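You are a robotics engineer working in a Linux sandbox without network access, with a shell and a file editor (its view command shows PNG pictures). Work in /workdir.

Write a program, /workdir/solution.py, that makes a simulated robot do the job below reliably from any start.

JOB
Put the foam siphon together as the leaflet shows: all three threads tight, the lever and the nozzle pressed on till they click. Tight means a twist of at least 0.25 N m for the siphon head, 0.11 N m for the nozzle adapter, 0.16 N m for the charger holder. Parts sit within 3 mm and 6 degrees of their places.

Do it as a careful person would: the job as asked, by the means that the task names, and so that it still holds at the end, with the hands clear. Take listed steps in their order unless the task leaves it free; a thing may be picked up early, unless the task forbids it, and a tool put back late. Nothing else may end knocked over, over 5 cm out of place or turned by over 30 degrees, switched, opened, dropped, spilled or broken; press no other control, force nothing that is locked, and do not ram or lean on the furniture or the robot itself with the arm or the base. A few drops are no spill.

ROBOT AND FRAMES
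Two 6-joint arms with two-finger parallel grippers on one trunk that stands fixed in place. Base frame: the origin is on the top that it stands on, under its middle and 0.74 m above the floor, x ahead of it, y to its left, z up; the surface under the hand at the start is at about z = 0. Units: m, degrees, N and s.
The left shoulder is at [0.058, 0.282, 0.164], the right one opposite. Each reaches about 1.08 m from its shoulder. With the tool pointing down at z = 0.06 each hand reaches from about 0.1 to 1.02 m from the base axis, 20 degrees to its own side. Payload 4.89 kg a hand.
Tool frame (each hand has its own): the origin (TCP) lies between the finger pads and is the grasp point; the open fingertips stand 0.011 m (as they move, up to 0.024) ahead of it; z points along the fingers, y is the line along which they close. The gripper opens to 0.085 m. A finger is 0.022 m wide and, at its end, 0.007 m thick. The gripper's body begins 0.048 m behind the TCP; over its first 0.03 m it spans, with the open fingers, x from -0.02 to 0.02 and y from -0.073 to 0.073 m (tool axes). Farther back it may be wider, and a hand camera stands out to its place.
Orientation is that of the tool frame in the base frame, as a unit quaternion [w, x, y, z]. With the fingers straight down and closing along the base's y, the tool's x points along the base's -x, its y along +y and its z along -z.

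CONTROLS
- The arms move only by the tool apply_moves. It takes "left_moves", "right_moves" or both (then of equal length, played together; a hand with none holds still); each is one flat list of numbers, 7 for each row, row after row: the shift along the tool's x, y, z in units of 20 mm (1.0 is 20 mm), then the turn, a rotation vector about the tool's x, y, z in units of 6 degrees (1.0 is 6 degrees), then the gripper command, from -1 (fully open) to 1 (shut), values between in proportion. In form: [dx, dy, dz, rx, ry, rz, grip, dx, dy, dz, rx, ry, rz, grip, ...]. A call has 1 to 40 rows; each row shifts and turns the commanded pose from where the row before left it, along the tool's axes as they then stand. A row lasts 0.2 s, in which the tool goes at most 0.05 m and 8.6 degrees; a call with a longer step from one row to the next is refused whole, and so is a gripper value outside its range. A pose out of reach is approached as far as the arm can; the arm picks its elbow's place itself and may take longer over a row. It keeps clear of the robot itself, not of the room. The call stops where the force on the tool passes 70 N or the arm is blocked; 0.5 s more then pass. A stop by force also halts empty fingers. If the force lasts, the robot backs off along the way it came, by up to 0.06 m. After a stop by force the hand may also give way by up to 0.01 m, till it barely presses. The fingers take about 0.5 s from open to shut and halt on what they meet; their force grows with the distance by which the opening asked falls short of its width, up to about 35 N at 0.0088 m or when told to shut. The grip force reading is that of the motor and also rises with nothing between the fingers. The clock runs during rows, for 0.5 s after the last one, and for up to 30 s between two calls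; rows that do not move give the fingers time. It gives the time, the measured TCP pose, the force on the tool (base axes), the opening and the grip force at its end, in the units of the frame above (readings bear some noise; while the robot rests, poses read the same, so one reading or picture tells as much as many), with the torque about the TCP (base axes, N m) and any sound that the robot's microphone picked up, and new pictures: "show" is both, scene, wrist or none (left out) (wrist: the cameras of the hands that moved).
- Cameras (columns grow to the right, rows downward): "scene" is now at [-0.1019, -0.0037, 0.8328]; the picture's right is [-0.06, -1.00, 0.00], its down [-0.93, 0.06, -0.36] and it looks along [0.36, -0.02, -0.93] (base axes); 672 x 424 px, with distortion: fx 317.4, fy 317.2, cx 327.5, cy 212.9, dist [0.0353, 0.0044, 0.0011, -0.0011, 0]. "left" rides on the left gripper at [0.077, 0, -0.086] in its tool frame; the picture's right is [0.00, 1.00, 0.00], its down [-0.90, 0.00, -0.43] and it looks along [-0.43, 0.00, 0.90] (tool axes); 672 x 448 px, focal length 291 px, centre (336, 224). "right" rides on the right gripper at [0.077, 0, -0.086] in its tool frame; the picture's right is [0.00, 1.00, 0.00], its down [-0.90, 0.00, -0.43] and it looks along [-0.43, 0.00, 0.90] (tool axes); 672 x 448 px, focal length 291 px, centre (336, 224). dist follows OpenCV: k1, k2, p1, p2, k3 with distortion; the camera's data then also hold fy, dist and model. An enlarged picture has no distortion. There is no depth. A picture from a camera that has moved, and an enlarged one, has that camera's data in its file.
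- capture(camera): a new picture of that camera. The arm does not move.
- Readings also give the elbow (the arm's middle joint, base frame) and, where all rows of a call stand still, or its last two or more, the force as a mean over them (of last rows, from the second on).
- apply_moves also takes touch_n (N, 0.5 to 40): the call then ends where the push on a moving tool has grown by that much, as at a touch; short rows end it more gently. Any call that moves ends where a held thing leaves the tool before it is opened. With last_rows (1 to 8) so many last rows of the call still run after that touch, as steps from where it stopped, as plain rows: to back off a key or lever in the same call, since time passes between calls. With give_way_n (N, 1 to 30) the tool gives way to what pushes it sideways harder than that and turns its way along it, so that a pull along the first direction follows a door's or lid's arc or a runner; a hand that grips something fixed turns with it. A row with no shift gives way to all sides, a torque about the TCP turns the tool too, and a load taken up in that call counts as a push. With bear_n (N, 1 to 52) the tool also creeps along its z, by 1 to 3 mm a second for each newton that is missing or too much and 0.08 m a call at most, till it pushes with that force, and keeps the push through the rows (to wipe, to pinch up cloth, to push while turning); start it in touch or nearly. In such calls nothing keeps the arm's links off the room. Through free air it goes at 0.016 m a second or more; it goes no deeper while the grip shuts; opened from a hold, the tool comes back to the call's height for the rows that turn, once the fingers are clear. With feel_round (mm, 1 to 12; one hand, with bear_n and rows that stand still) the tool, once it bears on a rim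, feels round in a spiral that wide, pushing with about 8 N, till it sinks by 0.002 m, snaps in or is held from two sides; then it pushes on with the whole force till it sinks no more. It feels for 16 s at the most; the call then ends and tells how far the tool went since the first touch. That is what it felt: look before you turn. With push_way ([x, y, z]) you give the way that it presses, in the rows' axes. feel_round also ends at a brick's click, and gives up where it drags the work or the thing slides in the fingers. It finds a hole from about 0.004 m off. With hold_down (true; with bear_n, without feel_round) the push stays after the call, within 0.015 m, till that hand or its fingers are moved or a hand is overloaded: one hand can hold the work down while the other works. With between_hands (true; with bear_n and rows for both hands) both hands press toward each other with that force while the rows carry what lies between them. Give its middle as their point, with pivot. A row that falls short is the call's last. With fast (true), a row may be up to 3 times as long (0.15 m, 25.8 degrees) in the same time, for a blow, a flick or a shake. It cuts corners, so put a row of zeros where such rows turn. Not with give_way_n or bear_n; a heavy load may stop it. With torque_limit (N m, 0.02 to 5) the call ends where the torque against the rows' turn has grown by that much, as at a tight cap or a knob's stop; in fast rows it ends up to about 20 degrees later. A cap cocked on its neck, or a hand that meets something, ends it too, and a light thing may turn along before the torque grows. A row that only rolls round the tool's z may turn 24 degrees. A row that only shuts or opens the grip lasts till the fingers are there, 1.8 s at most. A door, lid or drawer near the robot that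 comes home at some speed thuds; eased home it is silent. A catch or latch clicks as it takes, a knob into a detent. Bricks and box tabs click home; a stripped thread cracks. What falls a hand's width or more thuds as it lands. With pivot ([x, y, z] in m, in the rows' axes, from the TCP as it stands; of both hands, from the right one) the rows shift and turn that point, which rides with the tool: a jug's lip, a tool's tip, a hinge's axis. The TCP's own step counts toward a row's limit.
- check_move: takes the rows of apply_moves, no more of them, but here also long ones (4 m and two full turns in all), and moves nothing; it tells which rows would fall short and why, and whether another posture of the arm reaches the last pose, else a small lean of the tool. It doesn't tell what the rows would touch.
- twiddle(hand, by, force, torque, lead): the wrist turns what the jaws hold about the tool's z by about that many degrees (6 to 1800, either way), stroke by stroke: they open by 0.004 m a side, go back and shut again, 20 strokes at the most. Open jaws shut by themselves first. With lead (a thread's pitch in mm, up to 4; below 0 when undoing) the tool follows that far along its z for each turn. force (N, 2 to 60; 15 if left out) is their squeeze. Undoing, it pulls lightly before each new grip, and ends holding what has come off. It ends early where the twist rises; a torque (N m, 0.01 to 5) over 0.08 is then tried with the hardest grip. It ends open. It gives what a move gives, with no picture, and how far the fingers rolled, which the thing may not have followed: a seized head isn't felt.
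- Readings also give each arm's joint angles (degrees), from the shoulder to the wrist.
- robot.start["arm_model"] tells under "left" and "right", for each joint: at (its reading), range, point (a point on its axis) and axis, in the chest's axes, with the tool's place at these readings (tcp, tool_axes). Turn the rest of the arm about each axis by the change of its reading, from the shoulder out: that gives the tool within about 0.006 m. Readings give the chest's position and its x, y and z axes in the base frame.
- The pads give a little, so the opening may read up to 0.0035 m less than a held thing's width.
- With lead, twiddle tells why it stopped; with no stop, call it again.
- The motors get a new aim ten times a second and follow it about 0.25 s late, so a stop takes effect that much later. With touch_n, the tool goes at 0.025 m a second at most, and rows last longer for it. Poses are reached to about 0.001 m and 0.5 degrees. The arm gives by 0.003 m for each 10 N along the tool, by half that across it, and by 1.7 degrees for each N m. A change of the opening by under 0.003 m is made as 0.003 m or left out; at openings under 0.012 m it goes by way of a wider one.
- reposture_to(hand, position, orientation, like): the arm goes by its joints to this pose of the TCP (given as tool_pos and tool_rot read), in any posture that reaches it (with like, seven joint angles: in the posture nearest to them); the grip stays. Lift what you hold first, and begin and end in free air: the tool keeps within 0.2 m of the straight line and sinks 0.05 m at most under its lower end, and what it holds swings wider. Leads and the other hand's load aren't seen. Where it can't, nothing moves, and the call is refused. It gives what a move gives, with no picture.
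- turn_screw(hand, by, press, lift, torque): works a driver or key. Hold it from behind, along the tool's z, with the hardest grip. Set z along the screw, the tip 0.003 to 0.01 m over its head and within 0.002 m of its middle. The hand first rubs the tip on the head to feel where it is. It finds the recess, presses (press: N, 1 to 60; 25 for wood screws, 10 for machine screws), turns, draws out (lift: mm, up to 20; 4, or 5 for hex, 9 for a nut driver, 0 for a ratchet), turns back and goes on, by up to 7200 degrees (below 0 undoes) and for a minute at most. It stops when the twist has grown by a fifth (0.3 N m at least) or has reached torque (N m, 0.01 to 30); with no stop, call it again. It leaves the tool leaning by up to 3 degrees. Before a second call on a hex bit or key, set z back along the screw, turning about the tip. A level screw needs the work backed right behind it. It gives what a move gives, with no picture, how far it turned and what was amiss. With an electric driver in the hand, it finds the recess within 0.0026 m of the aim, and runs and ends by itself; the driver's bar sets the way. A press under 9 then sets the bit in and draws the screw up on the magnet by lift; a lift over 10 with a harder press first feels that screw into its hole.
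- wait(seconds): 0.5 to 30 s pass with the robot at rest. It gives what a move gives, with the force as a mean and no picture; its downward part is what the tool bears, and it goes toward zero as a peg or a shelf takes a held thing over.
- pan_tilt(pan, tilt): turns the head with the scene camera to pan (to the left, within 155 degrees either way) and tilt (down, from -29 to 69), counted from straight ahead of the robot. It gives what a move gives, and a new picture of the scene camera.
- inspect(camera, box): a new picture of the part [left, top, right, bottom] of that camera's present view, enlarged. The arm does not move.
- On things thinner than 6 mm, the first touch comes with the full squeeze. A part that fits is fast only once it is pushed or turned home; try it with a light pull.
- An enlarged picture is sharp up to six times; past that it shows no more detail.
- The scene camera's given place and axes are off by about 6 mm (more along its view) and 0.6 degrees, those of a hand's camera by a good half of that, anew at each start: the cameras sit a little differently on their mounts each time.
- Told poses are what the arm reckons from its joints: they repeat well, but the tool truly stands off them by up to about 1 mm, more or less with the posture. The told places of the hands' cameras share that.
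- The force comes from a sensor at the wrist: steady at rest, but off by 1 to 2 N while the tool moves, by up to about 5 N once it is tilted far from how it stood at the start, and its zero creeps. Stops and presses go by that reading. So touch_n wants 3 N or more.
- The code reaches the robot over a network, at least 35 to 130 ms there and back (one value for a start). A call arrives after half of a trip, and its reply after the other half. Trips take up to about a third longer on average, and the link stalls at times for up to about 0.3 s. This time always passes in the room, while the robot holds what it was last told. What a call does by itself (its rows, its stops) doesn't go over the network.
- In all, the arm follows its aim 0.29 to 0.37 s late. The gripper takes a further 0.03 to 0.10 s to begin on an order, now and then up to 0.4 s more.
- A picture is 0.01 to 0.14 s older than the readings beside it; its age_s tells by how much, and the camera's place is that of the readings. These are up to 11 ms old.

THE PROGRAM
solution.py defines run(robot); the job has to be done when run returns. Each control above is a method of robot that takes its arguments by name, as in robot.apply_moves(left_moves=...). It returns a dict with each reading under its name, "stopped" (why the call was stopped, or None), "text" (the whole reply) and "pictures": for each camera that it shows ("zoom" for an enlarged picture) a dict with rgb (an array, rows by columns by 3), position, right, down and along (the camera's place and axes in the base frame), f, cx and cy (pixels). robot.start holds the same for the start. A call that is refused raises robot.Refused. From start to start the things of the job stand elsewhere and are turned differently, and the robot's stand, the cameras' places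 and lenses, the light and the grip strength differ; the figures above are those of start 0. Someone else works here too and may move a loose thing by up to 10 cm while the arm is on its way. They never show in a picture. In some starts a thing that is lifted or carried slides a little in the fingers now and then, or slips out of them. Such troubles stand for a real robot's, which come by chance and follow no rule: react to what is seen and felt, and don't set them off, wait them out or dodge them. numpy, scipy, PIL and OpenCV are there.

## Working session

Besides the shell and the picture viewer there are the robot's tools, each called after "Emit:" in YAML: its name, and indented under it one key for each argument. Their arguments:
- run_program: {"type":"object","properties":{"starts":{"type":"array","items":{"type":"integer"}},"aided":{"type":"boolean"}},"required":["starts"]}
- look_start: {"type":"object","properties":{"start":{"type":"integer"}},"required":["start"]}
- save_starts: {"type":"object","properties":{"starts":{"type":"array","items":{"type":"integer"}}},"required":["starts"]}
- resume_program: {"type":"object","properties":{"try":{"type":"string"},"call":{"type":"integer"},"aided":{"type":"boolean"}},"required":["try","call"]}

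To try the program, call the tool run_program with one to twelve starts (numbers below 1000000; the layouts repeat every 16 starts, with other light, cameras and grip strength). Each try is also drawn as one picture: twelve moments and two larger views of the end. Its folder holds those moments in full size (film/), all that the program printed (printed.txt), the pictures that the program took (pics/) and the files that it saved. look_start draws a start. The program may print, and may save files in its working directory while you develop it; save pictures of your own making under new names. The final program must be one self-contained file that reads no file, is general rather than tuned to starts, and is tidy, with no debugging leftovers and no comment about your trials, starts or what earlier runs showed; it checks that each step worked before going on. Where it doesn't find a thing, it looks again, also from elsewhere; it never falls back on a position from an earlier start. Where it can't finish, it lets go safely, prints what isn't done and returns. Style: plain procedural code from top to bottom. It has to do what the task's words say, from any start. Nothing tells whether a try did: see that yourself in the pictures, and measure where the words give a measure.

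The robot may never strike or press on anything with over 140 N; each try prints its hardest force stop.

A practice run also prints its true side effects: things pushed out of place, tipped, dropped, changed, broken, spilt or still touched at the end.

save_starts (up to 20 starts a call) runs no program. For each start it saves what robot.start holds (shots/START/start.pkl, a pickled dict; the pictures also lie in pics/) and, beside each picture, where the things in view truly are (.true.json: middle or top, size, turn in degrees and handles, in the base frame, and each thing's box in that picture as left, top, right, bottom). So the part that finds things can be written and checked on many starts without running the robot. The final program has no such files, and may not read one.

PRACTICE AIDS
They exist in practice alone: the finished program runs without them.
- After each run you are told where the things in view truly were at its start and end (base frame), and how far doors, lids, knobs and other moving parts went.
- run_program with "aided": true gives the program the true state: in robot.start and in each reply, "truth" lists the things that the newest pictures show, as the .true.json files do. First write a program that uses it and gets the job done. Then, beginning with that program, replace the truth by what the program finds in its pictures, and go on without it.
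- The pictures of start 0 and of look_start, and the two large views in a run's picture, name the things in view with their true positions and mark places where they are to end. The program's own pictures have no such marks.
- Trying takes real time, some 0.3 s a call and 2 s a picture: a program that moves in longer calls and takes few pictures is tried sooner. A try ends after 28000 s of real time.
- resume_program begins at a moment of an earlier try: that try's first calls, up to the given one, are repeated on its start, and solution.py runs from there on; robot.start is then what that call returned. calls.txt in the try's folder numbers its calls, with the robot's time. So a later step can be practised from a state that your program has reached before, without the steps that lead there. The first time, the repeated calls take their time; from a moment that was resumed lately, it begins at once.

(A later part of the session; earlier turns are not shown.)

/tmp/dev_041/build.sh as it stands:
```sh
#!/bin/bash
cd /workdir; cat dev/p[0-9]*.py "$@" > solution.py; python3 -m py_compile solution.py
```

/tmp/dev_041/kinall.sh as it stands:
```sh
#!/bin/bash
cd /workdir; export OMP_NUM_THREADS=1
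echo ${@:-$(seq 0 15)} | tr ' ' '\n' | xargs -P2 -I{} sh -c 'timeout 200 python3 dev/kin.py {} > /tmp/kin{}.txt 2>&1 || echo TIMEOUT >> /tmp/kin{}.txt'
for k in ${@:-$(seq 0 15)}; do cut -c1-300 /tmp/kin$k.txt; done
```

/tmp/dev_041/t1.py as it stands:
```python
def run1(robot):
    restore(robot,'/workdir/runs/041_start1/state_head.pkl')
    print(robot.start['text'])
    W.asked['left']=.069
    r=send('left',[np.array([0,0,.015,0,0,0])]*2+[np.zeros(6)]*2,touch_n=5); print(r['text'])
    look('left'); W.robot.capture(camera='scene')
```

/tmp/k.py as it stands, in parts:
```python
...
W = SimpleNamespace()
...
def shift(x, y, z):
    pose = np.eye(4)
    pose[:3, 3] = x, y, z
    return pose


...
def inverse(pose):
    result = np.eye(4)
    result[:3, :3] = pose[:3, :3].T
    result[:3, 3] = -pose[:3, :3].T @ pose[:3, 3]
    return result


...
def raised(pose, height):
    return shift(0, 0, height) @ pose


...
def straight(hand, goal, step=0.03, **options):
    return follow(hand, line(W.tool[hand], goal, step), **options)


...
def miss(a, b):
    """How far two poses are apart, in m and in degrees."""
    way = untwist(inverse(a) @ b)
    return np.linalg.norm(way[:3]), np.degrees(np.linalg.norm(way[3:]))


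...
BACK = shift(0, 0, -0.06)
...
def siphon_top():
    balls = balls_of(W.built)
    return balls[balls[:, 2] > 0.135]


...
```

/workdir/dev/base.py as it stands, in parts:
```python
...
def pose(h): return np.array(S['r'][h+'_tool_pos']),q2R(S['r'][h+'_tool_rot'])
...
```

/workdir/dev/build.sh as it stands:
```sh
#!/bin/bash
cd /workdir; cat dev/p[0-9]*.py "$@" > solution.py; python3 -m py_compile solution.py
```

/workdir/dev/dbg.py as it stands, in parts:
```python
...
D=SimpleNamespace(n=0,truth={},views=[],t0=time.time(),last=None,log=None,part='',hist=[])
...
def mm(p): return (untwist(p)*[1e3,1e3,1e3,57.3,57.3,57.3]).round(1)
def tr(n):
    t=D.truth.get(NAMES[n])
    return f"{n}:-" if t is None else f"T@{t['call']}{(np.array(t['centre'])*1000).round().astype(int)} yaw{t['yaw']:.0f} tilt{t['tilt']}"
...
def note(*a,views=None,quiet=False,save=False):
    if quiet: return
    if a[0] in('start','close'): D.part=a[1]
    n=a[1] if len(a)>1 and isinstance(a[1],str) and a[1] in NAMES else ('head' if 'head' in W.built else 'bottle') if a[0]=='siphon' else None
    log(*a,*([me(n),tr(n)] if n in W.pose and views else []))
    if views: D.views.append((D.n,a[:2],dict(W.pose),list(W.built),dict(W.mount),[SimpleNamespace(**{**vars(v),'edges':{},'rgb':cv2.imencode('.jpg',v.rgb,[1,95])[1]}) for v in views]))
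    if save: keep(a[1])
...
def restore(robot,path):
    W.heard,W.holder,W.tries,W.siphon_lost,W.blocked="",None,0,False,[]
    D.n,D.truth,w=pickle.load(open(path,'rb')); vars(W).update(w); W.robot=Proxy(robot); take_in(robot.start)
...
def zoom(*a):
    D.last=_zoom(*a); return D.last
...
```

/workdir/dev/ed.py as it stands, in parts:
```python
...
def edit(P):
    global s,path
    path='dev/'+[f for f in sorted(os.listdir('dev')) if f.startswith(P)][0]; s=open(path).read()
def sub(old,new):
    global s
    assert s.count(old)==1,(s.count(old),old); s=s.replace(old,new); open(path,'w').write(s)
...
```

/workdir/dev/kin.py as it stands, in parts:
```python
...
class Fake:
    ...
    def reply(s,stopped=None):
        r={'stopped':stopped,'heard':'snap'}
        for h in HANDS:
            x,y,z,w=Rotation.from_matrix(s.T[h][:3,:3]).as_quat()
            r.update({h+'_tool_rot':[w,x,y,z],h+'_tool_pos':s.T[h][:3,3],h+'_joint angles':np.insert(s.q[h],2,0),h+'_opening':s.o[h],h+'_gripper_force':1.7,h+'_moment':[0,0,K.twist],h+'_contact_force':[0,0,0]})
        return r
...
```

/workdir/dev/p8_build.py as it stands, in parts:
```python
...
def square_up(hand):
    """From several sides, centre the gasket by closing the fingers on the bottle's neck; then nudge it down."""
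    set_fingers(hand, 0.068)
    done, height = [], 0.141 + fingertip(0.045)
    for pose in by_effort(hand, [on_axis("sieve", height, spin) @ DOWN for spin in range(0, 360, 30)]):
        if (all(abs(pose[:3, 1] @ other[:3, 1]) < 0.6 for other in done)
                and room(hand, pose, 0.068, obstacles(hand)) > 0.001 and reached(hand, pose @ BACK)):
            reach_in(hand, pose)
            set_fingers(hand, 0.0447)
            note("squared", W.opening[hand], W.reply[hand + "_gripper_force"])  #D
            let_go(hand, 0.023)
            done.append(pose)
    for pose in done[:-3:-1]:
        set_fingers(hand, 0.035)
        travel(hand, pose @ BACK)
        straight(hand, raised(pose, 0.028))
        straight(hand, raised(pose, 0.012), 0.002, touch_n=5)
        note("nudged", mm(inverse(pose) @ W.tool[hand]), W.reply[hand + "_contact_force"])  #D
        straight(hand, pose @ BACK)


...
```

```bash
cd /workdir && cat dev/p7_grasp.py
```

```text
# ---------------------------------------------------------------- picking up and handing over

def pinch(frames, width, past, most_lean=180):
    """Places for the fingers: they close on a width (mm) along a frame's y and reach this far past its origin."""
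    return SimpleNamespace(frames=frames, width=width / 1000, past=past / 1000, most_lean=most_lean)


def flat_pinch(frame, width, past):
    return pinch([frame, frame @ turn("z", 180)], width, past)


def round_pinch(height, width, past, aside=0.0, most_lean=180):
    frames = [turn("z", spin) @ shift(0, aside / 1000, height / 1000) for spin in range(0, 360, 10)]
    return pinch(frames, width, past, most_lean)


def end_pinch(length, past):
    return flat_pinch(shift(0, 0, length / 2000) @ ON_SIDE, length, past)


# The soft gasket stays round when it is taken by its wall. On its peg, only a light grip round it fits.
BY_WALL = round_pinch(2.5, 10.3, 2.5, aside=16.9, most_lean=0)
LIGHTLY = round_pinch(2.5, 44.2, 12.5)
BLADE = SHAPES["lever"].solids[1].pose
# A part is put in by its first pinch, from above. From any other, it is handed over to the one before.
PINCHES = {
    "bottle": [],
    "sieve": [round_pinch(33, 30, 5), round_pinch(6, 32, 8)],
    "gasket": [BY_WALL],
    "head": [round_pinch(28, 58, 12), round_pinch(0, 58, 5)],
    "valve": [round_pinch(20, 12.2, 4.5), round_pinch(1, 7, 4)],
    "adapter": [round_pinch(20, 20.8, 6), round_pinch(3, 20.8, 7)],
    "lever": [flat_pinch(shift(0, -0.005, 0.01) @ turn("z", 90), 16, 6),
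              flat_pinch(BLADE @ shift(0, -0.034, 0) @ turn("y", 90) @ turn("z", 90), 4.2, 6.5),
              flat_pinch(shift(0, 0, 0.008) @ turn("z", 90), 16, 5)],
    "charger": [round_pinch(50, 17.8, 10), round_pinch(24, 17.8, 7)],
    "holder": [round_pinch(50, 30, 10), round_pinch(20, 30, 10)],
    "nozzle": [round_pinch(26, 16, 8), round_pinch(4, 16, 6)]}
# A part that can't be taken so where it is, is first moved to a free place, by any of those pinches or by these.
MOVING_PINCHES = {
    "bottle": [round_pinch(138, 45, 7.5), round_pinch(85, 58, 10)],
    "gasket": [LIGHTLY],
    "valve": [end_pinch(24, 4)],
    "adapter": [end_pinch(36, 7)],
    "lever": [end_pinch(16, 6)],
    "charger": [end_pinch(65, 6)],
    "holder": [end_pinch(60, 10)],
    "nozzle": [end_pinch(42, 6)]}
MOVE_ONLY = -1
FINGER_ROOM = 0.011
BACK = shift(0, 0, -0.06)


def grasps(place, level):
    """The poses of the tool, in a part's frame, for a pinch."""
    leans = range(-180, 180, 15) if level else (0, 15, -15, 30, -30)
    rolls = (0, 10, -10) if level == MOVE_ONLY and len(place.frames) == 2 else (0,)
    return [frame @ turn("y", lean) @ turn("x", roll) @ DOWN @ shift(0, 0, place.past - fingertip(place.width))
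            for lean in leans if abs(lean) <= place.most_lean for frame in place.frames for roll in rolls]


def hand_edges(opening):
    """Points along the edges of a hand's boxes, as balls."""
    shares = np.array([np.roll((share, a, b), k) for share in np.linspace(0, 1, 8)
                       for a, b, k in itertools.product((0, 1), (0, 1), range(3))])
    boxes = hand_boxes(opening)
    points = (boxes[:, :1] + shares * (boxes[:, 1:] - boxes[:, :1])).reshape(-1, 3)
    return np.c_[points, np.zeros(len(points))]


def next_grasps(name, level, grasp):
    """How the other hand can take over a part that is held by a grasp at this level, the roomiest ways first."""
    giving, taking = PINCHES[name][level], PINCHES[name][level - 1]
    own = NOTHING if name == "sieve" else SHAPES[name].balls - (0, 0, 0, 0.001)  # its balls overstate its flange
    held = np.vstack([moved(grasp, hand_edges(giving.width + FINGER_ROOM)), own])
    boxes, found = hand_boxes(taking.width + FINGER_ROOM), []
    for other in grasps(taking, level - 1):
        if 55 < angle(grasp[:3, 2], other[:3, 2]) < 140:
            gap = min(gap_to_boxes(boxes, other @ shift(0, 0, -back), held).min() for back in (0, 0.015))
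            lean = min(angle(other[:3, 2], side * taking.frames[0][:3, 2]) for side in (1, -1))
            found += [(min(gap, 0.005) - 0.0001 * lean, other)] if gap > 0.002 else []
    return [other for _, other in sorted(found, key=lambda item: -item[0])]


def lack_of_height(tool, width, margin=0.0):
    """How far the open fingers, widened by a margin, would dip into the table or a rack's plate."""
    across = np.array([width / 2 - margin, (width + FINGER_ROOM) / 2 + 0.006 + margin])
    ahead = fingertip(width) - np.array([0, 0.01])
    tips = np.array(list(itertools.product((-0.011, 0, 0.011), [*across, *-across], ahead)))
    widened = tips * (1 + margin / 0.011, 1, 1)
    return max(support_height(wide) - tip[2] for tip, wide in zip(apply(tool, tips), apply(tool, widened)))


def above_support(tool, width, gap=0.0015):
    """The pose raised, if need be, till the fingertips clear what is under them."""
    return raised(tool, max(lack_of_height(tool, width) + gap, 0))


def was_blocked(tool):
    """Whether the fingers have met something before, on their way to much the same pose."""
    return any(miss(tool, pose)[0] < 0.012 and angle(tool[:3, 2], pose[:3, 2]) < 20
               and abs(tool[:3, 1] @ pose[:3, 1]) > 0.85 for pose in W.blocked)


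def ways_to_pick(name, takers):
    """Hand, level, pinch and grasp for each way to pick a part up and get it to one of the takers, the best first."""
    pose = W.pose[name]
    own = moved(pose, SHAPES[name].balls) - (0, 0, 0, 0.003)
    balls = {hand: np.vstack([obstacles(hand, [name], PARKED), own]) for hand in HANDS}
    for level, places in [(level, [place]) for level, place in enumerate(PINCHES[name])] \
            + [(MOVE_ONLY, PINCHES[name] + MOVING_PINCHES.get(name, []))]:
        hands = HANDS if level == MOVE_ONLY else [OTHER[hand] if level % 2 else hand for hand in takers]
        ways = []
        for place, grasp in ((place, grasp) for place in places for grasp in grasps(place, level)):
            tool = pose @ grasp
            lean = angle(tool[:3, 2], -UP)
            if lean > (62 if level == MOVE_ONLY else 48) or abs(tool[2, 1]) > (0.4 if level == 0 else 0.2):
                continue
            tool = above_support(tool, place.width)
            lift = tool[2, 3] - (pose @ grasp)[2, 3]
            if lift >= 0.012 or place.past + lift * tool[2, 2] <= min(0.002, place.past - 0.0016) or was_blocked(tool):
                continue
            for hand in hands:
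                gap = min(room(hand, tool @ way, place.width + FINGER_ROOM, balls[hand]) for way in (np.eye(4), BACK))
                if gap > 0.001:
                    q = joints_for(hand, tool)
                    cost = lean + 3000 * lift + 4000 * max(lack_of_height(tool, place.width, 0.004), 0)
                    cost += 2 * angle(grasp[:3, 2], -UP) * (name == "bottle") - 8000 * min(gap, 0.004)
                    cost += 0.03 * abs(q[5]) + 0.1 * abs(q[2] - 95) + 0.02 * abs(q[0] - W.q[hand][0])
                    ways.append((cost + 12 * min(W.tries, 3) * W.dice.random(), hand, place, inverse(pose) @ tool))
        for _, hand, place, grasp in sorted(ways, key=lambda way: way[0]):
            if level < 1 or next_grasps(name, level, grasp):
                yield hand, level, place, grasp


def joined(poses, covers=()):
    """One shape made of several parts at these poses, of which some may only be covers."""
    solids = {name: [SimpleNamespace(**{**vars(solid), "pose": pose @ solid.pose}) for solid in SHAPES[name].solids]
              for name, pose in poses.items()}
    return shape(*[solid for name in poses if name not in covers for solid in solids[name]],
                 covers=[solid for name in covers for solid in solids[name]])


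def check_load(hand):
    """See that the load is still in the fingers, and follow it if it has slid down or swung between them."""
    name = W.held[hand]
    pads = shift(0, 0, fingertip(W.opening[hand]) - 0.005) @ turn("y", -37)  # with z along the camera's line of sight
    load = joined({name: inverse(pads) @ W.grip[hand]})
    view = zoom(hand, moved(W.tool[hand] @ pads, load.balls), 0.012)
    frame = view.tool @ pads
    pose, agreement = fit(load, frame, [view], (0.0002, 0.0003, 0.0001, 0.3, 0.3, 0.3), FINE[1:], NOTHING, 0.0008)
    slides = np.arange(-0.006, 0.016, 0.001)[:, None] * (frame[2, 1] * frame[:3, 1] - UP)
    guesses = [search(load, frame @ turn("y", swing), [view], slides, 0.001, NOTHING) for swing in range(-40, 41, 8)]
    guesses.sort(key=lambda guess: -guess[1])
    loose = 4 if name == "gasket" else 0.5
    fits = [fit(load, guess, [view], (0.002, 0.0004, 0.0002, loose, 4, loose), FINE, NOTHING, 0.0008)
            for guess in [frame] + [guess for guess, _ in guesses[:3]]]
    slid = max(fits, key=lambda result: result[1])
    note("load", name, round(agreement, 2), round(slid[1], 2), mm(pads @ inverse(frame) @ slid[0] @ inverse(pads)), views=[view])  #D
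    if slid[1] > min(agreement + 0.12, 1.25 * agreement):
        pose, agreement = slid
    if agreement < 0.3:
        set_fingers(hand, 0)
    if W.opening[hand] < 0.002:
        W.held[hand], W.pose[name] = None, set_down(name, W.pose[name])
        raise Trouble(f"the {name} has left the fingers")
    if agreement < 0.3 - 0.03 * W.tries:
        raise Trouble(f"the {name} can't be made out in the fingers")
    W.grip[hand] = inverse(view.tool) @ pose @ inverse(pads) @ W.grip[hand]
    W.pose[name] = W.tool[hand] @ W.grip[hand]


def squeeze_lightly(hand, width):
    """Close the fingers just so far that they hold a soft ring, which would twist out of a firm grip."""
    asked = width - 0.001
    for tries in range(8):
        if tries:
            set_fingers(hand, width + 0.004)
        force = set_fingers(hand, asked)[hand + "_gripper_force"]
        note("light", asked, force, W.opening[hand])  #D
        if 0.6 < force < 2.2 or W.opening[hand] < width - 0.004:
            return
        asked += np.clip((force - 1.3) / 5000, -0.0002, 0.001)


def close_on(hand, name, place, grasp):
    """Shut the fingers on a part, which centres it between them."""
    if place is LIGHTLY:
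        squeeze_lightly(hand, place.width)
    else:
        set_fingers(hand, 0)
    width = W.opening[hand]
    if not -0.004 < width - place.width < 0.003:
        del W.pose[name]
        let_go(hand, max(place.width - width, 0) + FINGER_ROOM)
        raise Trouble(f"the fingers closed to {width:.3f} m on the {name}")
    grip = inverse(W.tool[hand]) @ W.pose[name]
    W.held[hand], W.grip[hand] = name, shift(0, -(grip @ grasp)[1, 3], 0) @ grip


def let_go(hand, width=FINGER_ROOM):
    """Open the fingers a little and draw the hand back."""
    W.held[hand] = None
    set_fingers(hand, min(W.opening[hand] + width, FULL_OPENING))
    straight(hand, W.tool[hand] @ BACK)


def reach_in(hand, goal, distance=0.03):
    """Go along the fingers to a pose, the last of the way ready to stop at a touch."""
    straight(hand, goal @ shift(0, 0, -distance))
    straight(hand, goal, touch_n=5)
    if miss(W.tool[hand], goal)[0] > 0.002:
        note("met", mm(inverse(goal) @ W.tool[hand]), W.q[hand], W.reply[hand + "_contact_force"], extra())  #D
        W.blocked.append(goal)
        straight(hand, W.tool[hand] @ BACK)
        raise Trouble(f"the {hand} hand met something on its way in")


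def pick(hand, name, place, grasp):
    set_fingers(hand, place.width + FINGER_ROOM)
    travel(hand, W.pose[name] @ grasp @ BACK)
    frame = shift(*middle_of(name))
    pose, agreement = fit(joined({name: inverse(frame) @ W.pose[name]}), frame, [zoom(hand, balls_of([name]), 0.01)],
                          (0.0015, 0.0015, 0.0001, 0.1, 0.1, 2), FINE, balls_of(set(W.pose) - {name}))
    note("hover", name, round(agreement, 2), mm(inverse(frame) @ pose), views=[D.last])  #D
    if agreement < 0.33:
        raise Trouble(f"the {name} is no longer where it was")
    W.pose[name] = pose @ inverse(frame) @ W.pose[name]
    reach_in(hand, W.pose[name] @ grasp)
    if place is BY_WALL:
        straight(hand, W.tool[hand] @ shift(0, 0, 0.0025), 0.0005, touch_n=3)
    close_on(hand, name, place, grasp)
    straight(hand, W.tool[hand] @ BACK, 0.04)
    check_load(hand)


def ways_to_meet(giver, grasp, opening):
    """Poses for the giver's tool at which the other hand can take its load by this grasp, the lowest first."""
    taker, name = OTHER[giver], W.held[giver]
    giving = inverse(W.grip[giver])
    frame = shift(*SHAPES[name].middle)
    frame[:3, 1], frame[:3, 2] = unit(giving[:3, 2] - grasp[:3, 2]), -unit(giving[:3, 2] + grasp[:3, 2])
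    frame[:3, 0] = np.cross(frame[:3, 1], frame[:3, 2])
    for height in np.linspace(0.1, 0.4, 500):
        x, y, yaw, lean, tip = W.dice.uniform(-1, 1, 5) * (0.11, 0.22, 50, 35, 15)
        facing = turn("z", 90 + 90 * SIDE[giver] + yaw) @ turn("y", lean) @ turn("x", tip)
        pose = shift(0.33 + x, y, height) @ facing @ inverse(frame)
        tools = {giver: pose @ giving, taker: pose @ grasp}
        q = {hand: [joints_for(hand, tools[hand] @ way) for way in (np.eye(4), BACK)] for hand in HANDS}
        if all(a is not None and b is not None and np.abs(a - b).max() < 20 for a, b in q.values()):
            if all(clearance(hand, q[hand][1], opening, obstacles(hand, [name], q[OTHER[hand]][0])) > 0.003
                   and clearance(hand, q[hand][0], opening, obstacles(hand, [name], PARKED)) > 0.02 for hand in HANDS):
                yield tools[giver]


def meet(giver, level):
    """Bring the giver's load in front of the other hand. Gives the grasp by which that can take it."""
    taker, name = OTHER[giver], W.held[giver]
    for grasp in next_grasps(name, level, inverse(W.grip[giver]))[:24:2]:
        for tool in itertools.islice(ways_to_meet(giver, grasp, W.asked[taker]), 2):
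            if reached(giver, tool) and reached(taker, W.pose[name] @ grasp @ BACK):
                return grasp
    raise Trouble(f"no way to hand the {name} over")


def hand_over(giver, level):
    """Pass a load to the other hand, once both cameras have seen how it sits."""
    taker, name = OTHER[giver], W.held[giver]
    place = PINCHES[name][level - 1]
    set_fingers(taker, place.width + FINGER_ROOM)
    for _ in range(3):
        grasp = meet(giver, level)
        expected = W.pose[name]
        check_load(giver)
        views = [zoom(hand, balls_of([name]), 0.01) for hand in (taker, giver)]
        pose, agreement = fit(SHAPES[name], W.pose[name], views, (0.003, 0.003, 0.003, 4, 4, 4),
                              (0.003, 0.002, 0.0012), NOTHING)
        note("meet", name, round(agreement, 2), mm(inverse(expected) @ pose), views=views)  #D
        if agreement < 0.55:
            break
        pose, _ = fit(SHAPES[name], pose, views[:1], (0.0004, 0.0004, 0.0004, 0.1, 0.1, 0.1), FINE[1:], NOTHING)
        W.pose[name], W.grip[giver] = pose, inverse(W.tool[giver]) @ pose
        if np.linalg.norm(middle_of(name) - middle_of(name, expected)) < 0.0025:
            reach_in(taker, pose @ grasp, 0.035)
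            close_on(taker, name, place, grasp)
            let_go(giver)
            return check_load(taker)
    raise Trouble(f"the {name} doesn't sit still in the fingers")


def things_about(name):
    """All that stands round a part, as balls, but for the racks' plates."""
    things = np.vstack([MAST, balls_of(set(W.pose) - {name})] + [(*shoulder(arm)[:2], 0.02, 0.08) for arm in HANDS])
    return things[~is_plate(things)]


def free_spots(name, near, enough, keep_clear=NOTHING):
    """Spots for a part, the best first: with enough room round them, more beside tall things, and near a point."""
    things = np.vstack([things_about(name), keep_clear] + [(*shoulder(arm), 0.18) for arm in HANDS])
    spots = grid(0.02, 0.14, 0.32) + (0.32, 0, 0)
    free = (cdist(spots[:, :2], things[:, :2]) - things[:, 3] - 0.08 * (things[:, 2] > 0.07)).min(1, initial=enough)
    free = np.minimum(free, np.abs(past_plates(spots)) + 0.005 if name == "gasket" else past_plates(spots))
    return spots[np.argsort(0.1 * np.linalg.norm(spots[:, :2] - near[:2], axis=1) - free)[:20]]


def lay_down(hand, spots=None):
    """Put the load down at the first of these spots that the hand can get to."""
    name, grasp = W.held[hand], inverse(W.grip[hand])
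    steady = ON_FOOT if name == "bottle" else min(SHAPES[name].rests, key=lambda rest: (rest @ grasp)[2, 2])
    hanging = DOWN @ W.grip[hand] @ shift(*grasp[:3, 3])
    spots = free_spots(name, middle_of(name), 0.04 if name == "gasket" else 0.06) if spots is None else spots
    for (rest, drop), spot in itertools.product(((steady, 0), (steady, 0.005), (hanging, 0.002)), spots):
        poses = [set_down(name, shift(*spot) @ turn("z", yaw) @ rest @ shift(*-SHAPES[name].middle))
                 for yaw in range(0, 360, 30)]
        tools = [raised(above_support(pose @ grasp, W.opening[hand], 0.0005), drop) for pose in poses]
        for tool in by_effort(hand, tools):
            if room(hand, tool, W.opening[hand] + FINGER_ROOM, obstacles(hand)) > 0.002 and reached(hand, tool @ BACK):
                straight(hand, tool @ shift(0, 0, -0.02))
                straight(hand, raised(tool, -0.001), 0.002, touch_n=4)
                note("laid", name, spot)  #D
                let_go(hand)
                W.pose[name] = set_down(name, W.pose[name])
                return
    raise Trouble(f"no room to lay the {name} down")


def whereabouts(name, takers):
    """Hands and poses with which to look for a part: where it was, all over the table, and in its seat.

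    The seat comes first if the part may have dropped into it.
    """
    def from_both_hands(poses):
        for W.pose[name] in poses:
            pose = W.pose[name]
            nearest = next(ways_to_pick(name, takers), ("left" if pose[1, 3] > 0 else "right",))[0]
            for hand in (nearest, OTHER[nearest]):
                park(OTHER[hand])
                set_fingers(hand, FULL_OPENING)
                yield hand, pose

    last = [W.pose[name]] if name in W.pose else []
    seated = [on_axis(name, SEATS[name].rest)] if name in SEATS and W.tries else []
    near = [seat for seat in seated for pose in last if np.linalg.norm((seat - pose)[:2, 3]) < 0.06]
    return itertools.chain(from_both_hands(near or last), hunt(name), from_both_hands(seated))


def locate(name, takers):
    """Find out just how a part lies."""
    for hand, W.pose[name] in whereabouts(name, takers):
        if seen_closely(hand, name):
            return
    W.pose.pop(name, None)
    raise Trouble(f"the {name} is nowhere to be seen")


def ways_out(name):
    """Shifts by which a part can slide over what it lies on, those to the most room first."""
    own, things = balls_of([name]), things_about(name)
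    things = things[cdist(things[:, :3], own[:, :3]).min(1) < 0.3]
    on_plate = past_plates(middle_of(name)) < 0

    def gap(way):
        to_things = (cdist(own[:, :3] + way, things[:, :3]) - own[:, 3:] - things[:, 3]).min(initial=1)
        return to_things if on_plate else min(to_things, (past_plates(own[:, :3] + way) - own[:, 3]).min())

    least = min(gap(0 * UP), 0) - 0.001
    ways = np.array([length * turn("z", yaw)[:3, 0] for yaw in range(0, 360, 15) for length in (0.03, 0.05, 0.08)])
    spots = middle_of(name) + ways
    free = (cdist(spots[:, :2], things[:, :2]) - things[:, 3] - 0.03 * (things[:, 2] > 0.07)).min(1, initial=0.06)
    costs = 0.1 * np.linalg.norm(spots - (0.3, 0, 0), axis=1) - np.minimum(free, np.abs(past_plates(spots)) + 0.01)
    shares = np.linspace(0.1, 1, 10)
    return [way for way in ways[np.argsort(costs)] if all(gap(share * way) > least for share in shares)]


def catches(name):
    """Poses and openings at which closing fingers would somehow catch a part, those that catch the most of it first."""
    own, found = balls_of([name]), []
    radius, reach = own[:, 3], 0.008 if name == "gasket" else FULL_OPENING
    for _ in range(4000):
        yaw, lean, roll, aside = W.dice.uniform(-1, 1, 4) * (180, 60, 20, 0.009)
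        facing = turn("z", yaw) @ turn("y", lean) @ turn("x", roll) @ DOWN
        tool = shift(*W.dice.choice(own)[:3]) @ facing @ shift(aside, 0, -0.015)
        x, y, _ = apply(inverse(tool), own[:, :3]).T
        amid = (np.abs(x) < 0.011 + radius) & (np.abs(y) < reach)
        low, high = (y - radius)[amid].min(), (y + radius)[amid].max()
        width = min(high - low, FULL_OPENING - FINGER_ROOM)
        tool = above_support(tool @ shift(0, (low + high) / 2, 0), width, 0.0005)
        x, y, z = apply(inverse(tool), own[:, :3]).T
        caught = amid & (np.abs(x) < 0.01) & (z < fingertip(width) - 0.2 * radius)
        if caught.any():
            found.append((caught.mean() - 0.005 * abs(roll) - 3 * (width - np.ptp(y[caught])), tool, width + 0.008))
    return [way[1:] for way in sorted(found, key=lambda way: -way[0])]


def ways_to_drag(name):
    """Hand, pose, opening and shift for each way to drag a part."""
    own, ways = balls_of([name]) - (0, 0, 0, 0.0005), ways_out(name)[:12]
    balls = {hand: obstacles(hand, [name], PARKED) for hand in HANDS}
    stages = (0.3, np.eye(4)), (0.6, np.eye(4)), (1, np.eye(4)), (1, BACK)
    for (tool, opening), hand in itertools.product(catches(name), HANDS):
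        if all(room(hand, tool @ way, opening, np.vstack([balls[hand], own])) > 0.0005 for way in (np.eye(4), BACK)):
            clear = (way for way in ways if all(room(hand, shift(*share * way) @ tool @ back, opening, balls[hand]) > 0
                                                for share, back in stages))
            yield from ((hand, tool, opening, way) for way in itertools.islice(clear, 1))


def drag(name):
    """Take a part that can't be picked up where it lies between the fingers anyhow, and drag it into the open."""
    for hand, tool, opening, way in itertools.islice(ways_to_drag(name), 6 * (middle_of(name)[2] < 0.1)):
        park(OTHER[hand])
        set_fingers(hand, opening)
        if reached(hand, tool @ BACK):
            reach_in(hand, tool)
            set_fingers(hand, 0)
            note("drag", name, hand, round(angle(tool[:3, 2], -UP)), round(opening, 3), W.opening[hand], way)  #D
            straight(hand, shift(*way) @ raised(tool, 0.001), 0.005, touch_n=12)
            W.pose[name] = set_down(name, shift(*(W.tool[hand] - tool)[:3, 3]) @ W.pose[name])
            return let_go(hand, 0.008)
    W.pose.pop(name)
    raise Trouble(f"no way to take hold of the {name}")


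def pick_up(name, takers):
    """Find a part and pick it up in the best way there is. Gives the hand and the level of its pinch."""
    for _ in range(3):
        locate(name, takers)
        for hand, level, place, grasp in ways_to_pick(name, takers):
            note("way", hand, level, round(angle((W.pose[name] @ grasp)[:3, 2], -UP)), round(place.width * 1000))  #D
            park(OTHER[hand])
            pick(hand, name, place, grasp)
            return hand, level
        drag(name)
    raise Trouble(f"the {name} can't be got into the open")


def fetch(name, takers):
    """Get a part by its first pinch into the hand of one of the takers."""
    hand, level = pick_up(name, takers)
    if level == MOVE_ONLY:
        lay_down(hand)
        hand, level = pick_up(name, takers)
    if level == MOVE_ONLY:
        raise Trouble(f"the {name} can't be got into a fit grip")
    for level in range(level, 0, -1):
        hand_over(hand, level)
        hand = OTHER[hand]
```

```bash
cd /workdir && cat dev/t1.py; cat dev/dbg.py; cat dev/ed.py; cat dev/final.sh; ls runs | tail -15; ls runs/058_start58 | head -30
```

```text
def run1(robot):
    restore(robot,'/workdir/runs/058_start58/state_gasket.pkl'); D.n=206
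    W.asked=dict(W.opening); hand='right'; top=W.tool[hand].copy(); pose=top@inverse(BACK)
    for force in (5,10,18,28):
        straight(hand, raised(pose, 0.028))
        straight(hand, raised(pose, 0.010), 0.002, touch_n=force)
        a=mm(inverse(pose) @ W.tool[hand])[2],W.reply[hand + "_contact_force"]
        straight(hand,top); zoom(hand,siphon_top(),.02)
        print(force,a,tr('gasket'),tr('bottle'))


# ---- development harness
import pickle, time, os, traceback
cv2.setNumThreads(1)
np.set_printoptions(precision=4, suppress=True, linewidth=200)
NAMES={'bottle':'siphon bottle','sieve':'infusion sieve','gasket':'head gasket','head':'siphon head','valve':'piston valve','adapter':'nozzle adapter','charger':'gas charger','holder':'charger holder','nozzle':'foam nozzle','lever':'siphon lever','black rack':'sieve rack','white rack':'charger rack','blue rack':'valve rack','leaflet':'siphon leaflet'}
D=SimpleNamespace(n=0,truth={},views=[],t0=time.time(),last=None,log=None,part='',hist=[])
class Proxy:
    def __init__(s,r): s.r=r; s.start=r.start; s.Refused=r.Refused
    def __getattr__(s,k):
        f=getattr(s.r,k)
        def g(**a):
            D.n+=1; r=f(**a)
            for t in r.get('truth',[]) or []:
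                old=D.truth.get(t['name']); D.truth[t['name']]=dict(t,call=D.n)
                n=[x for x in NAMES if NAMES[x]==t['name']]
                if old and n and n[0]!=D.part and np.linalg.norm(np.subtract(old['centre'],t['centre']))>.006: log('MOVED',n[0],old['centre'],old['call'],t['centre'],t['tilt'])
            if 'heard' in r: log('HEARD',r['heard'])
            if r.get('stopped') and 'as was asked' not in r['stopped'] and 'amount asked' not in r['stopped']: log('STOP',r['stopped'][:150])
            return r
        return g
def log(*a):
    if D.log is None: D.log=open('log.txt','a',buffering=1)
    print(f"[{D.n} {getattr(W,'reply',{}).get('clock',0):.0f}s]",*a,file=D.log)
def mm(p): return (untwist(p)*[1e3,1e3,1e3,57.3,57.3,57.3]).round(1)
def tr(n):
    t=D.truth.get(NAMES[n])
    return f"{n}:-" if t is None else f"T@{t['call']}{(np.array(t['centre'])*1000).round().astype(int)} yaw{t['yaw']:.0f} tilt{t['tilt']}"
def me(n): return f"{(middle_of(n)*1000).round(1)} yaw{heading(W.pose[n][:3,0]):.0f} tilt{angle(W.pose[n][:3,2],UP):.0f}"
def extra(r=None):
    r=r or W.reply
    return ' | '.join(l for l in r['text'].split('\n') if not l.startswith(('left_','right_','chest','head pan','clock','left joints','right joints')))[:300]
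def note(*a,views=None,quiet=False,save=False):
    if quiet: return
    if a[0] in('start','close'): D.part=a[1]
    n=a[1] if len(a)>1 and isinstance(a[1],str) and a[1] in NAMES else ('head' if 'head' in W.built else 'bottle') if a[0]=='siphon' else None
    log(*a,*([me(n),tr(n)] if n in W.pose and views else []))
    if views: D.views.append((D.n,a[:2],dict(W.pose),list(W.built),dict(W.mount),[SimpleNamespace(**{**vars(v),'edges':{},'rgb':cv2.imencode('.jpg',v.rgb,[1,95])[1]}) for v in views]))
    if save: keep(a[1])
def keep(tag):
    take_in(W.robot.wait(seconds=0.5))
    pickle.dump((D.n,D.truth,{k:v for k,v in vars(W).items() if k not in('robot','reply')}),open(f'state_{tag}.pkl','wb')); log('saved',tag,'real',round(time.time()-D.t0))
def restore(robot,path):
    W.heard,W.holder,W.tries,W.siphon_lost,W.blocked="",None,0,False,[]
    D.n,D.truth,w=pickle.load(open(path,'rb')); vars(W).update(w); W.robot=Proxy(robot); take_in(robot.start)
_zoom,_attempt,_run=zoom,attempt,run
def zoom(*a):
    D.last=_zoom(*a); return D.last
def attempt(step,*a):
    try: step(*a)
    except (Trouble,W.robot.Refused) as e:
        log('TROUBLE',step.__name__,e); return False
    return True
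def truth_here(h,*names):
    zoom(h,moved(W.tool[h],np.array([[0,0,.02,.04]])),.01); log(*[tr(n) for n in names])
def run(robot):
    try: run1(robot) if 'run1' in globals() else _run(Proxy(robot))
    except BaseException: log(traceback.format_exc()); raise
    finally:
        pickle.dump(D.views,open('views.pkl','wb')); print('calls',D.n,'real',round(time.time()-D.t0))
import os; os.chdir('/workdir')
def edit(P):
    global s,path
    path='dev/'+[f for f in sorted(os.listdir('dev')) if f.startswith(P)][0]; s=open(path).read()
def sub(old,new):
    global s
    assert s.count(old)==1,(s.count(old),old); s=s.replace(old,new); open(path,'w').write(s)
def cut(a,b,new):
    global s
    assert s.count(a)==1,(s.count(a),a)
    i=s.index(a); j=s.index(b,i+1) if b else len(s); s=s[:i]+new+s[j:]; open(path,'w').write(s)
#!/bin/bash
# final build: no debug lines, no harness
cd /workdir; python3 - <<'PY'
import glob,re
s=''.join(open(f).read() for f in sorted(glob.glob('dev/p[0-9]*.py')))
s=''.join(l for l in s.splitlines(True) if not l.rstrip().endswith('#D'))
s=re.sub(r'\n+(# -{20,} [^\n]*)\n+',r'\n\n\n\1\n\n',s).rstrip()+'\n'
open('solution.py','w').write(s)
PY
python3 -m py_compile solution.py; python3 -m pyflakes solution.py 2>/dev/null; wc solution.py; awk 'length>130{n++} END{print n+0" lines over 130"}' solution.py
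056_start32
057_start32
058_start48
058_start49
058_start50
058_start51
058_start52
058_start53
058_start54
058_start55
058_start56
058_start57
058_start58
058_start59
059_start58
calls.txt
film.png
log.txt
printed.txt
solution.py
state_bottle.pkl
state_gasket.pkl
state_sieve.pkl
views.pkl
```

```bash
cd /workdir && grep -n -E "squared|nudged|start gasket|TROUBLE|seat gasket|in gasket" runs/058_start58/log.txt | cut -c1-170 | head -30; sed -n 195,230p runs/058_start58/calls.txt | cut -c1-140
```

```text
25:[100 261s] start gasket 0
36:[122 298s] TROUBLE add_part the gasket has left the fingers
37:[124 311s] start gasket 1
48:[176 426s] in gasket [ 0.2 -0.9 36.9 -0.   0.   0.1]
50:[184 437s] squared 0.0448 0.4
51:[190 448s] squared 0.0448 0.8
52:[196 461s] squared 0.0452 1.0
53:[201 468s] nudged [  0.3   0.1 -19.6   0.2   0.1   0.1] [0.3, 0.1, 0.8]
54:[206 479s] nudged [ -0.   -0.2 -19.6  -0.4  -0.1  -0. ] [-0.2, -0.2, 0.4]
56:[211 487s] seat gasket [0.32 0.64] [ 0.5 -0.   6.4  0.7 -0.8 -0. ] [ 359.5 -159.8  151. ] yaw40 tilt0 T@211[ 360 -160  156] yaw-170 tilt179
58:[213 492s] seat gasket [0.36 0.77] [ 0.6  0.1  5.9  0.6 -0.9  0. ] [ 359.6 -160.   151. ] yaw40 tilt0 T@213[ 360 -160  156] yaw-170 tilt179
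60:[215 496s] seat gasket [0.33 0.62] [ 0.5 -0.1  5.9  0.9 -0.5  0. ] [ 359.4 -159.6  151. ] yaw40 tilt0 T@215[ 360 -160  156] yaw-170 tilt179
61:[215 496s] TROUBLE add_part the gasket doesn't sit in its seat
62:[216 503s] start gasket 2
77:[250 585s] TROUBLE add_part the left hand met something on its way in
78:[252 596s] start gasket 3
83:[263 624s] TROUBLE add_part the left hand met something on its way in
84:[264 633s] start gasket 4
89:[275 662s] TROUBLE add_part the right hand met something on its way in
90:[277 673s] start gasket 5
95:[289 701s] TROUBLE add_part the left hand met something on its way in
96:[291 711s] start gasket 6
101:[305 752s] TROUBLE add_part the left hand met something on its way in
102:[307 762s] start gasket 7
107:[319 793s] TROUBLE add_part the left hand met something on its way in
108:[321 804s] start gasket 8
113:[332 829s] TROUBLE add_part the right hand met something on its way in
114:[333 838s] start gasket 9
119:[345 870s] TROUBLE add_part the left hand met something on its way in
195 459.4 s apply_moves
196 460.7 s apply_moves
197 462.0 s apply_moves
198 463.5 s apply_moves
199 464.7 s apply_moves
200 466.2 s apply_moves
201 468.3 s apply_moves
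202 469.8 s apply_moves
203 470.9 s apply_moves
204 475.8 s apply_moves
205 477.2 s apply_moves
206 479.2 s apply_moves
207 480.7 s apply_moves
208 483.8 s apply_moves
209 483.9 s inspect
210 486.9 s apply_moves
211 487.0 s inspect
212 491.8 s apply_moves
213 491.9 s inspect
214 495.7 s apply_moves
215 495.8 s inspect
216 503.1 s apply_moves
217 506.6 s apply_moves
218 513.5 s apply_moves
219 513.6 s inspect
220 518.9 s apply_moves
221 519.0 s inspect
222 522.3 s apply_moves
223 527.7 s apply_moves
224 527.8 s inspect
225 529.2 s apply_moves
226 531.5 s apply_moves
227 532.8 s apply_moves
228 534.1 s apply_moves
229 535.3 s apply_moves
230 536.8 s apply_moves
```

```bash
cd /workdir && python3 - <<'E'
exec(open('dev/ed.py').read())
edit('p8')
sub('''        straight(hand, raised(pose, 0.012), 0.002, touch_n=5)
        note("nudged", mm(inverse(pose) @ W.tool[hand]), W.reply[hand + "_contact_force"])  #D
''','''        for force in (5, 12, 25, 40):
            straight(hand, raised(pose, 0.012), 0.002, touch_n=force)
            note("nudged", force, mm(inverse(pose) @ W.tool[hand]), W.reply[hand + "_contact_force"])  #D
            if miss(W.tool[hand], pose)[0] < 0.015:
                break
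''')
E
cat > dev/t1.py <<'E'
def run1(robot):
    restore(robot,'/workdir/runs/058_start58/state_gasket.pkl'); D.n=206
    W.asked=dict(W.opening); hand='right'; pose=W.tool[hand]@shift(0,0,0.0196)
    straight(hand, raised(pose, 0.028))
    for force in (5, 12, 25, 40):
        straight(hand, raised(pose, 0.012), 0.002, touch_n=force)
        print(force, mm(inverse(pose) @ W.tool[hand]), W.reply[hand + "_contact_force"])
        if miss(W.tool[hand], pose)[0] < 0.015:
            break
    straight(hand, pose@BACK); zoom(hand,siphon_top(),.02)
    print(tr('gasket'),tr('bottle'))
E
dev/build.sh dev/dbg.py dev/t1.py
```

```text
(no output)
```

Emit:
resume_program:
  try: "058_start58"
  call: 206
  aided: true

```text
start 58: the program ran to its end; ended at 486 s after 5 calls; force stops 0; side effects: none; picture: runs/060_start58/film.png
truly, at the start (base frame, m): siphon bottle middle [0.024, 0.172, 0.073], turned 8.0 degrees; infusion sieve middle [0.128, 0.158, 0.018], turned -9.0 degrees; head gasket middle [0.24, 0.25, 0.023], turned 90.0 degrees; piston valve middle [0.389, 0.448, 0.012], turned 71.0 degrees; gas charger middle [0.396, 0.058, 0.033], turned 27.0 degrees; siphon head middle [0.246, 0.149, 0.028], turned 82.0 degrees; nozzle adapter middle [0.351, 0.05, 0.018], turned 168.0 degrees; siphon lever middle [0.37, 0.129, 0.008], turned 35.0 degrees; charger holder middle [0.11, 0.078, 0.015], turned -83.0 degrees; foam nozzle middle [0.106, 0.217, 0.008], turned -153.0 degrees; siphon leaflet middle [0.56, 0.102, 0.133], turned -90.0 degrees; charger rack middle [0.28, -0.035, 0.019], turned -90.0 degrees; sieve rack middle [0.28, 0.295, 0.017], turned -90.0 degrees
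truly, at the end (base frame, m): siphon bottle middle [0.359, -0.16, 0.073], turned 27.0 degrees; infusion sieve middle [0.359, -0.16, 0.14], turned -48.0 degrees; head gasket middle [0.36, -0.16, 0.151], turned -170.0 degrees; piston valve middle [0.389, 0.448, 0.012], turned 71.0 degrees; gas charger middle [0.396, 0.058, 0.033], turned 27.0 degrees; siphon head middle [0.246, 0.149, 0.028], turned 82.0 degrees; nozzle adapter middle [0.351, 0.05, 0.018], turned 168.0 degrees; siphon lever middle [0.37, 0.129, 0.008], turned 35.0 degrees; charger holder middle [0.11, 0.078, 0.015], turned -83.0 degrees; foam nozzle middle [0.073, 0.223, 0.008], turned 127.0 degrees; gun valve middle [0.347, -0.301, 0.029], turned 90.0 degrees; gun valve middle [0.302, -0.301, 0.029], turned 90.0 degrees; charger rack middle [0.28, -0.035, 0.019], turned -90.0 degrees; gun valve middle [0.257, -0.301, 0.029], turned 90.0 degrees; gun valve middle [0.347, -0.349, 0.029], turned 90.0 degrees; gun valve middle [0.302, -0.349, 0.029], turned 90.0 degrees
5 [ -0.    0.1 -18.9   0.    0.    0. ] [0.1, -0.4, 0.7]
12 [ -0.1  -0.1 -13.3   0.2  -0.   -0. ] [-0.6, 0.0, 2.9]
T@211[ 360 -160  151] yaw-170 tilt180 T@211[ 359 -160   73] yaw27 tilt0
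calls 211 real 285
```

```bash
cd /workdir; cat dev/kinall.sh; sed -n 1,60p dev/kin.py | cut -c1-220; grep -n "prop" dev/p*.py
```

```text
#!/bin/bash
cd /workdir; export OMP_NUM_THREADS=1
echo ${@:-$(seq 0 15)} | tr ' ' '\n' | xargs -P2 -I{} sh -c 'timeout 300 python3 dev/kin.py {} > /tmp/kin{}.txt 2>&1 || echo TIMEOUT >> /tmp/kin{}.txt'
for k in ${@:-$(seq 0 15)}; do cut -c1-${W:-300} /tmp/kin$k.txt; done | head -60
# kinematic dry run of the planning logic on cached layouts (no pictures)
exec(open('/workdir/dev/off.py').read())
import traceback
D=SimpleNamespace(last=None); K=SimpleNamespace(width={h:0 for h in HANDS},clock=0,calls=0,out=[],twist=0)
def extra(): return ''
def note(*a,**k):
    if a[0] in("way","plan","laid","spots","drag"): K.out.append(' '.join(map(str,a[:1]+a[2:] if a[0]=='plan' else a)))
class Fake:
    Refused=ZeroDivisionError
    def __init__(s): s.T=dict(W.tool); s.o=dict(W.opening); s.q=dict(W.q)
    def reply(s,stopped=None):
        r={'stopped':stopped,'heard':'snap'}
        for h in HANDS:
            x,y,z,w=Rotation.from_matrix(s.T[h][:3,:3]).as_quat()
            r.update({h+'_tool_rot':[w,x,y,z],h+'_tool_pos':s.T[h][:3,3],h+'_joint angles':np.insert(s.q[h],2,0),h+'_opening':s.o[h],h+'_gripper_force':1.7,h+'_moment':[0,0,K.twist],h+'_contact_force':[0,0,0]})
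        return r
    def apply_moves(s,**a):
        K.calls+=1
        for h in HANDS:
            if h+'_moves' in a:
                rows=np.reshape(a[h+'_moves'],(-1,7)); assert 0<len(rows)<=40,len(rows)
                for r in rows:
                    assert np.linalg.norm(r[:3])<=2.5 and (np.linalg.norm(r[3:6])<=8.6/6 or (abs(r[3:5]).max()<1e-6 and abs(r[5])<=4.0001)),r
                    s.T[h]=s.T[h]@twist(np.r_[r[:3]*.02,np.radians(r[3:6]*6)]); LOWEST[:]-=4; HIGHEST[:]+=4; q=joints_for(h,s.T[h]); LOWEST[:]+=4; HIGHEST[:]-=4
                    if q is None: K.out.append('!!UNREACH '+'<'.join(f.name for f in traceback.extract_stack()[-4:-8:-1])) if 'UNREACH' not in ''.join(K.out[-1:]) else 0
                    else: s.q[h]=q
                    asked=(1-r[6])/2*.085
                    if asked>K.width[h]+.002 and s.o[h]<=K.width[h]: K.width[h]=0
                    s.o[h]=max(asked,K.width[h])
                K.clock+=.2*len(rows)+.5
        return s.reply()
def zoom(hand,*a): return SimpleNamespace(tool=W.tool[hand].copy(),hand=hand)
def fit(shape,pose,*a,**k): return pose,.8
def search(shape,pose,*a,**k): return pose,.8
def poses_at(*a): return []
def tint_share(*a): return 1
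def mouth_merit(p,v): return -np.linalg.norm(p-W.pose["holder"])
def check_load(hand): pass
def siphon_seen(*a): return True
def truth_here(*a): pass
def seen_seated(hand,name):
    siphon_views(hand)
    if name=='head' and height_of(name)<.135: W.pose[name]=W.pose[name]@turn('z',K.spin)
    return True
_close_on,_hold_bottle,_screw,_put_in,_roll=close_on,hold_bottle,screw,put_in,roll
def close_on(hand,name,place,grasp): K.width[hand]=place.width; _close_on(hand,name,place,grasp)
def hold_bottle(hand,pose):
    K.width[hand]=.057; _hold_bottle(hand,pose)
def roll(hand,degrees,rate,drop=0,**o):
    K.width[hand]=K.w; r=_roll(hand,degrees,rate,drop,**o)
    if rate==8: W.reply['stopped']='torque'
    K.twist=1. if rate==2.5 else 0; W.reply[hand+'_moment'][2]=K.twist
    return r
def screw(hand,name): K.w=PINCHES[name][0].width; K.twist=0; _screw(hand,name)
def put_in(name,plan): _put_in(name,plan)
def attempt(step,*a):
    try: step(*a)
    except Trouble as e: K.out.append(f'!!{e}'); return False
    return True
_travel=travel
dev/p1_shapes.py:102:    "leaflet's prop": shape(block((-220, 0, 0), (220, 100, 270))),
dev/p6_find.py:47:    W.pose["leaflet"] = W.pose["leaflet's prop"] = on_table(find_leaflet(views))
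```

```bash
cd /workdir && sed -n 60,100p dev/kin.py | cut -c1-260
```

```text
_travel=travel
def travel(hand,goal):
    try: _travel(hand,goal)
    except Trouble:
        b,l=obstacles(hand),load_of(hand); q=joints_for(hand,goal)
        K.out.append(f"[{traceback.extract_stack()[-2].name}:{traceback.extract_stack()[-2].line[:30]} goal {room(hand,goal,W.opening[hand],b,l)*1000:.0f} here {clearance(hand,W.q[hand],W.opening[hand],b,l)*1000:.0f} q{W.q[hand].round()}->{None if q is None el
        raise
def snapped(n,p):
    m=middle_of(n,p); r=min(SHAPES[n].rests[:3 if n=='lever' else 1],key=lambda r:angle(p[:3,:3]@r[2,:3],UP))
    if len(SHAPES[n].solids)==1 and abs(r[2,2])<.1: return set_down(n,shift(*m)@turn('z',heading(p[:3,2])+90)@ON_SIDE@shift(*-SHAPES[n].middle))
    up=p[:3,:3]@r[2,:3]; return set_down(n,shift(*m)@twist(np.r_[0,0,0,unit(np.cross(up,UP))*np.radians(angle(up,UP))])@shift(*-m)@p)
def dry(k,seed=0,change=None):
    t=layout(k); W.dice=np.random.default_rng(seed); K.spin=W.dice.uniform(0,360)
    for n in list(W.pose): W.pose[n]=snapped(n,W.pose[n]) if n in SEATS else on_table(W.pose[n]) if n!='soda gun' else W.pose[n]
    if change: change()
    W.robot=Fake(); K.clock=K.calls=0; K.width={h:0 for h in HANDS}
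    print('layout',k,W.pose['bottle'][:2,3])
    for name in PARTS:
        K.out=[]; t0=time.time(); c=K.clock
        for W.tries in range(2):
            if attempt(stand_bottle) if name=='bottle' else attempt(add_part,name): break
            clear_hands()
        else:
            W.held=dict.fromkeys(HANDS); W.asked=dict.fromkeys(HANDS,.085); K.width={h:0 for h in HANDS}
            if name not in W.built: W.built.append(name)
            W.pose[name]=on_axis(name,SEATS[name].home)
        if '!!' in ''.join(K.out) or 'V' in os.environ or (' -1 ' in ''.join(K.out) and name!='gasket') or time.time()-t0>20: print(f'  {name} {time.time()-t0:.0f}s sim{K.clock-c:.0f}:','; '.join(K.out),flush=True)
if __name__=='__main__':
    for k in sys.argv[1:]:
        try: dry(int(k))
        except Exception as e: print("EXC",repr(e)[:100],traceback.extract_tb(e.__traceback__)[-2:])
```

```bash
cd /workdir && python3 - <<'E'
s=open('dev/kin.py').read()
s=s.replace("    if change: change()\n","    W.pose[\"leaflet's prop\"]=W.pose['leaflet']\n    if change: change()\n")
open('dev/kin.py','w').write(s)
E
dev/build.sh dev/dbg.py; W=220 dev/kinall.sh
```

```text
layout 0 [0.2948 0.043 ]
  nozzle 6s sim105: way right -1 15 42; laid nozzle [ 0.18 -0.1   0.  ]; way right 1 0 16; plan left 210 True
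layout 1 [0.3243 0.1074]
  adapter 8s sim169: way right -1 30 21; laid adapter [0.18 0.04 0.  ]; way right 1 0 21; plan left 320 True
layout 2 [0.3076 0.015 ]
  adapter 6s sim164: way left -1 30 36; laid adapter [ 0.38 -0.22  0.  ]; way left 1 0 21; plan right 40 True
layout 3 [0.1246 0.1003]
  bottle 23s sim47: spots [[0.18, -0.04], [0.18, -0.02], [0.18, 0.0]]; way right -1 0 45; laid bottle [ 0.18 -0.04  0.  ]
  valve 7s sim77: way right -1 45 12; laid valve [0.3  0.18 0.  ]; way right 0 0 12; plan right 300 False
layout 4 [0.2978 0.0496]
  holder 6s sim174: way left -1 0 60; laid holder [ 0.38 -0.28  0.  ]; way left 1 0 30; plan right 40 True
layout 5 [ 0.3838 -0.0796]
layout 6 [0.2236 0.0365]
layout 7 [0.2717 0.0553]
layout 8 [ 0.3066 -0.0488]
  adapter 8s sim203: way left -1 18 21; laid adapter [0.18 0.1  0.  ]; way right 1 0 21; plan left 180 True
layout 9 [0.1317 0.098 ]
  bottle 16s sim44: spots [[0.4, 0.16], [0.4, 0.18], [0.4, 0.2]]; way right -1 0 45; laid bottle [0.4  0.16 0.  ]
layout 10 [0.0256 0.1708]
  bottle 30s sim46: spots [[0.36, -0.16], [0.3, -0.16], [0.32, -0.16]]; way left -1 0 45; laid bottle [ 0.36 -0.16  0.  ]
layout 11 [ 0.1381 -0.1412]
  bottle 18s sim44: spots [[0.26, 0.0], [0.26, 0.02], [0.24, 0.04]]; way left -1 0 45; laid bottle [0.26 0.   0.  ]
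  adapter 7s sim192: way right -1 15 21; laid adapter [ 0.38 -0.28  0.  ]; way left 1 0 21; plan right 40 True
  lever 4s sim151: way right -1 0 16; laid lever [ 0.36 -0.28  0.  ]; way left 1 0 4; plan right 0 True
layout 12 [0.0593 0.1247]
  bottle 25s sim42: spots [[0.34, 0.08], [0.3, -0.16], [0.28, -0.16]]; way left -1 0 45; laid bottle [0.34 0.08 0.  ]
  lever 3s sim138: way left -1 61 16; laid lever [0.42 0.32 0.  ]; way right 1 0 4; plan left 0 True
layout 13 [0.1153 0.0833]
  bottle 25s sim45: spots [[0.4, 0.02], [0.4, 0.0], [0.4, 0.04]]; way right -1 0 45; laid bottle [0.4  0.02 0.  ]
layout 14 [0.3908 0.0449]
layout 15 [0.3918 0.0745]
  lever 3s sim116: way right -1 0 16; laid lever [0.22 0.04 0.  ]; way right 1 0 4; plan left 0 True
```

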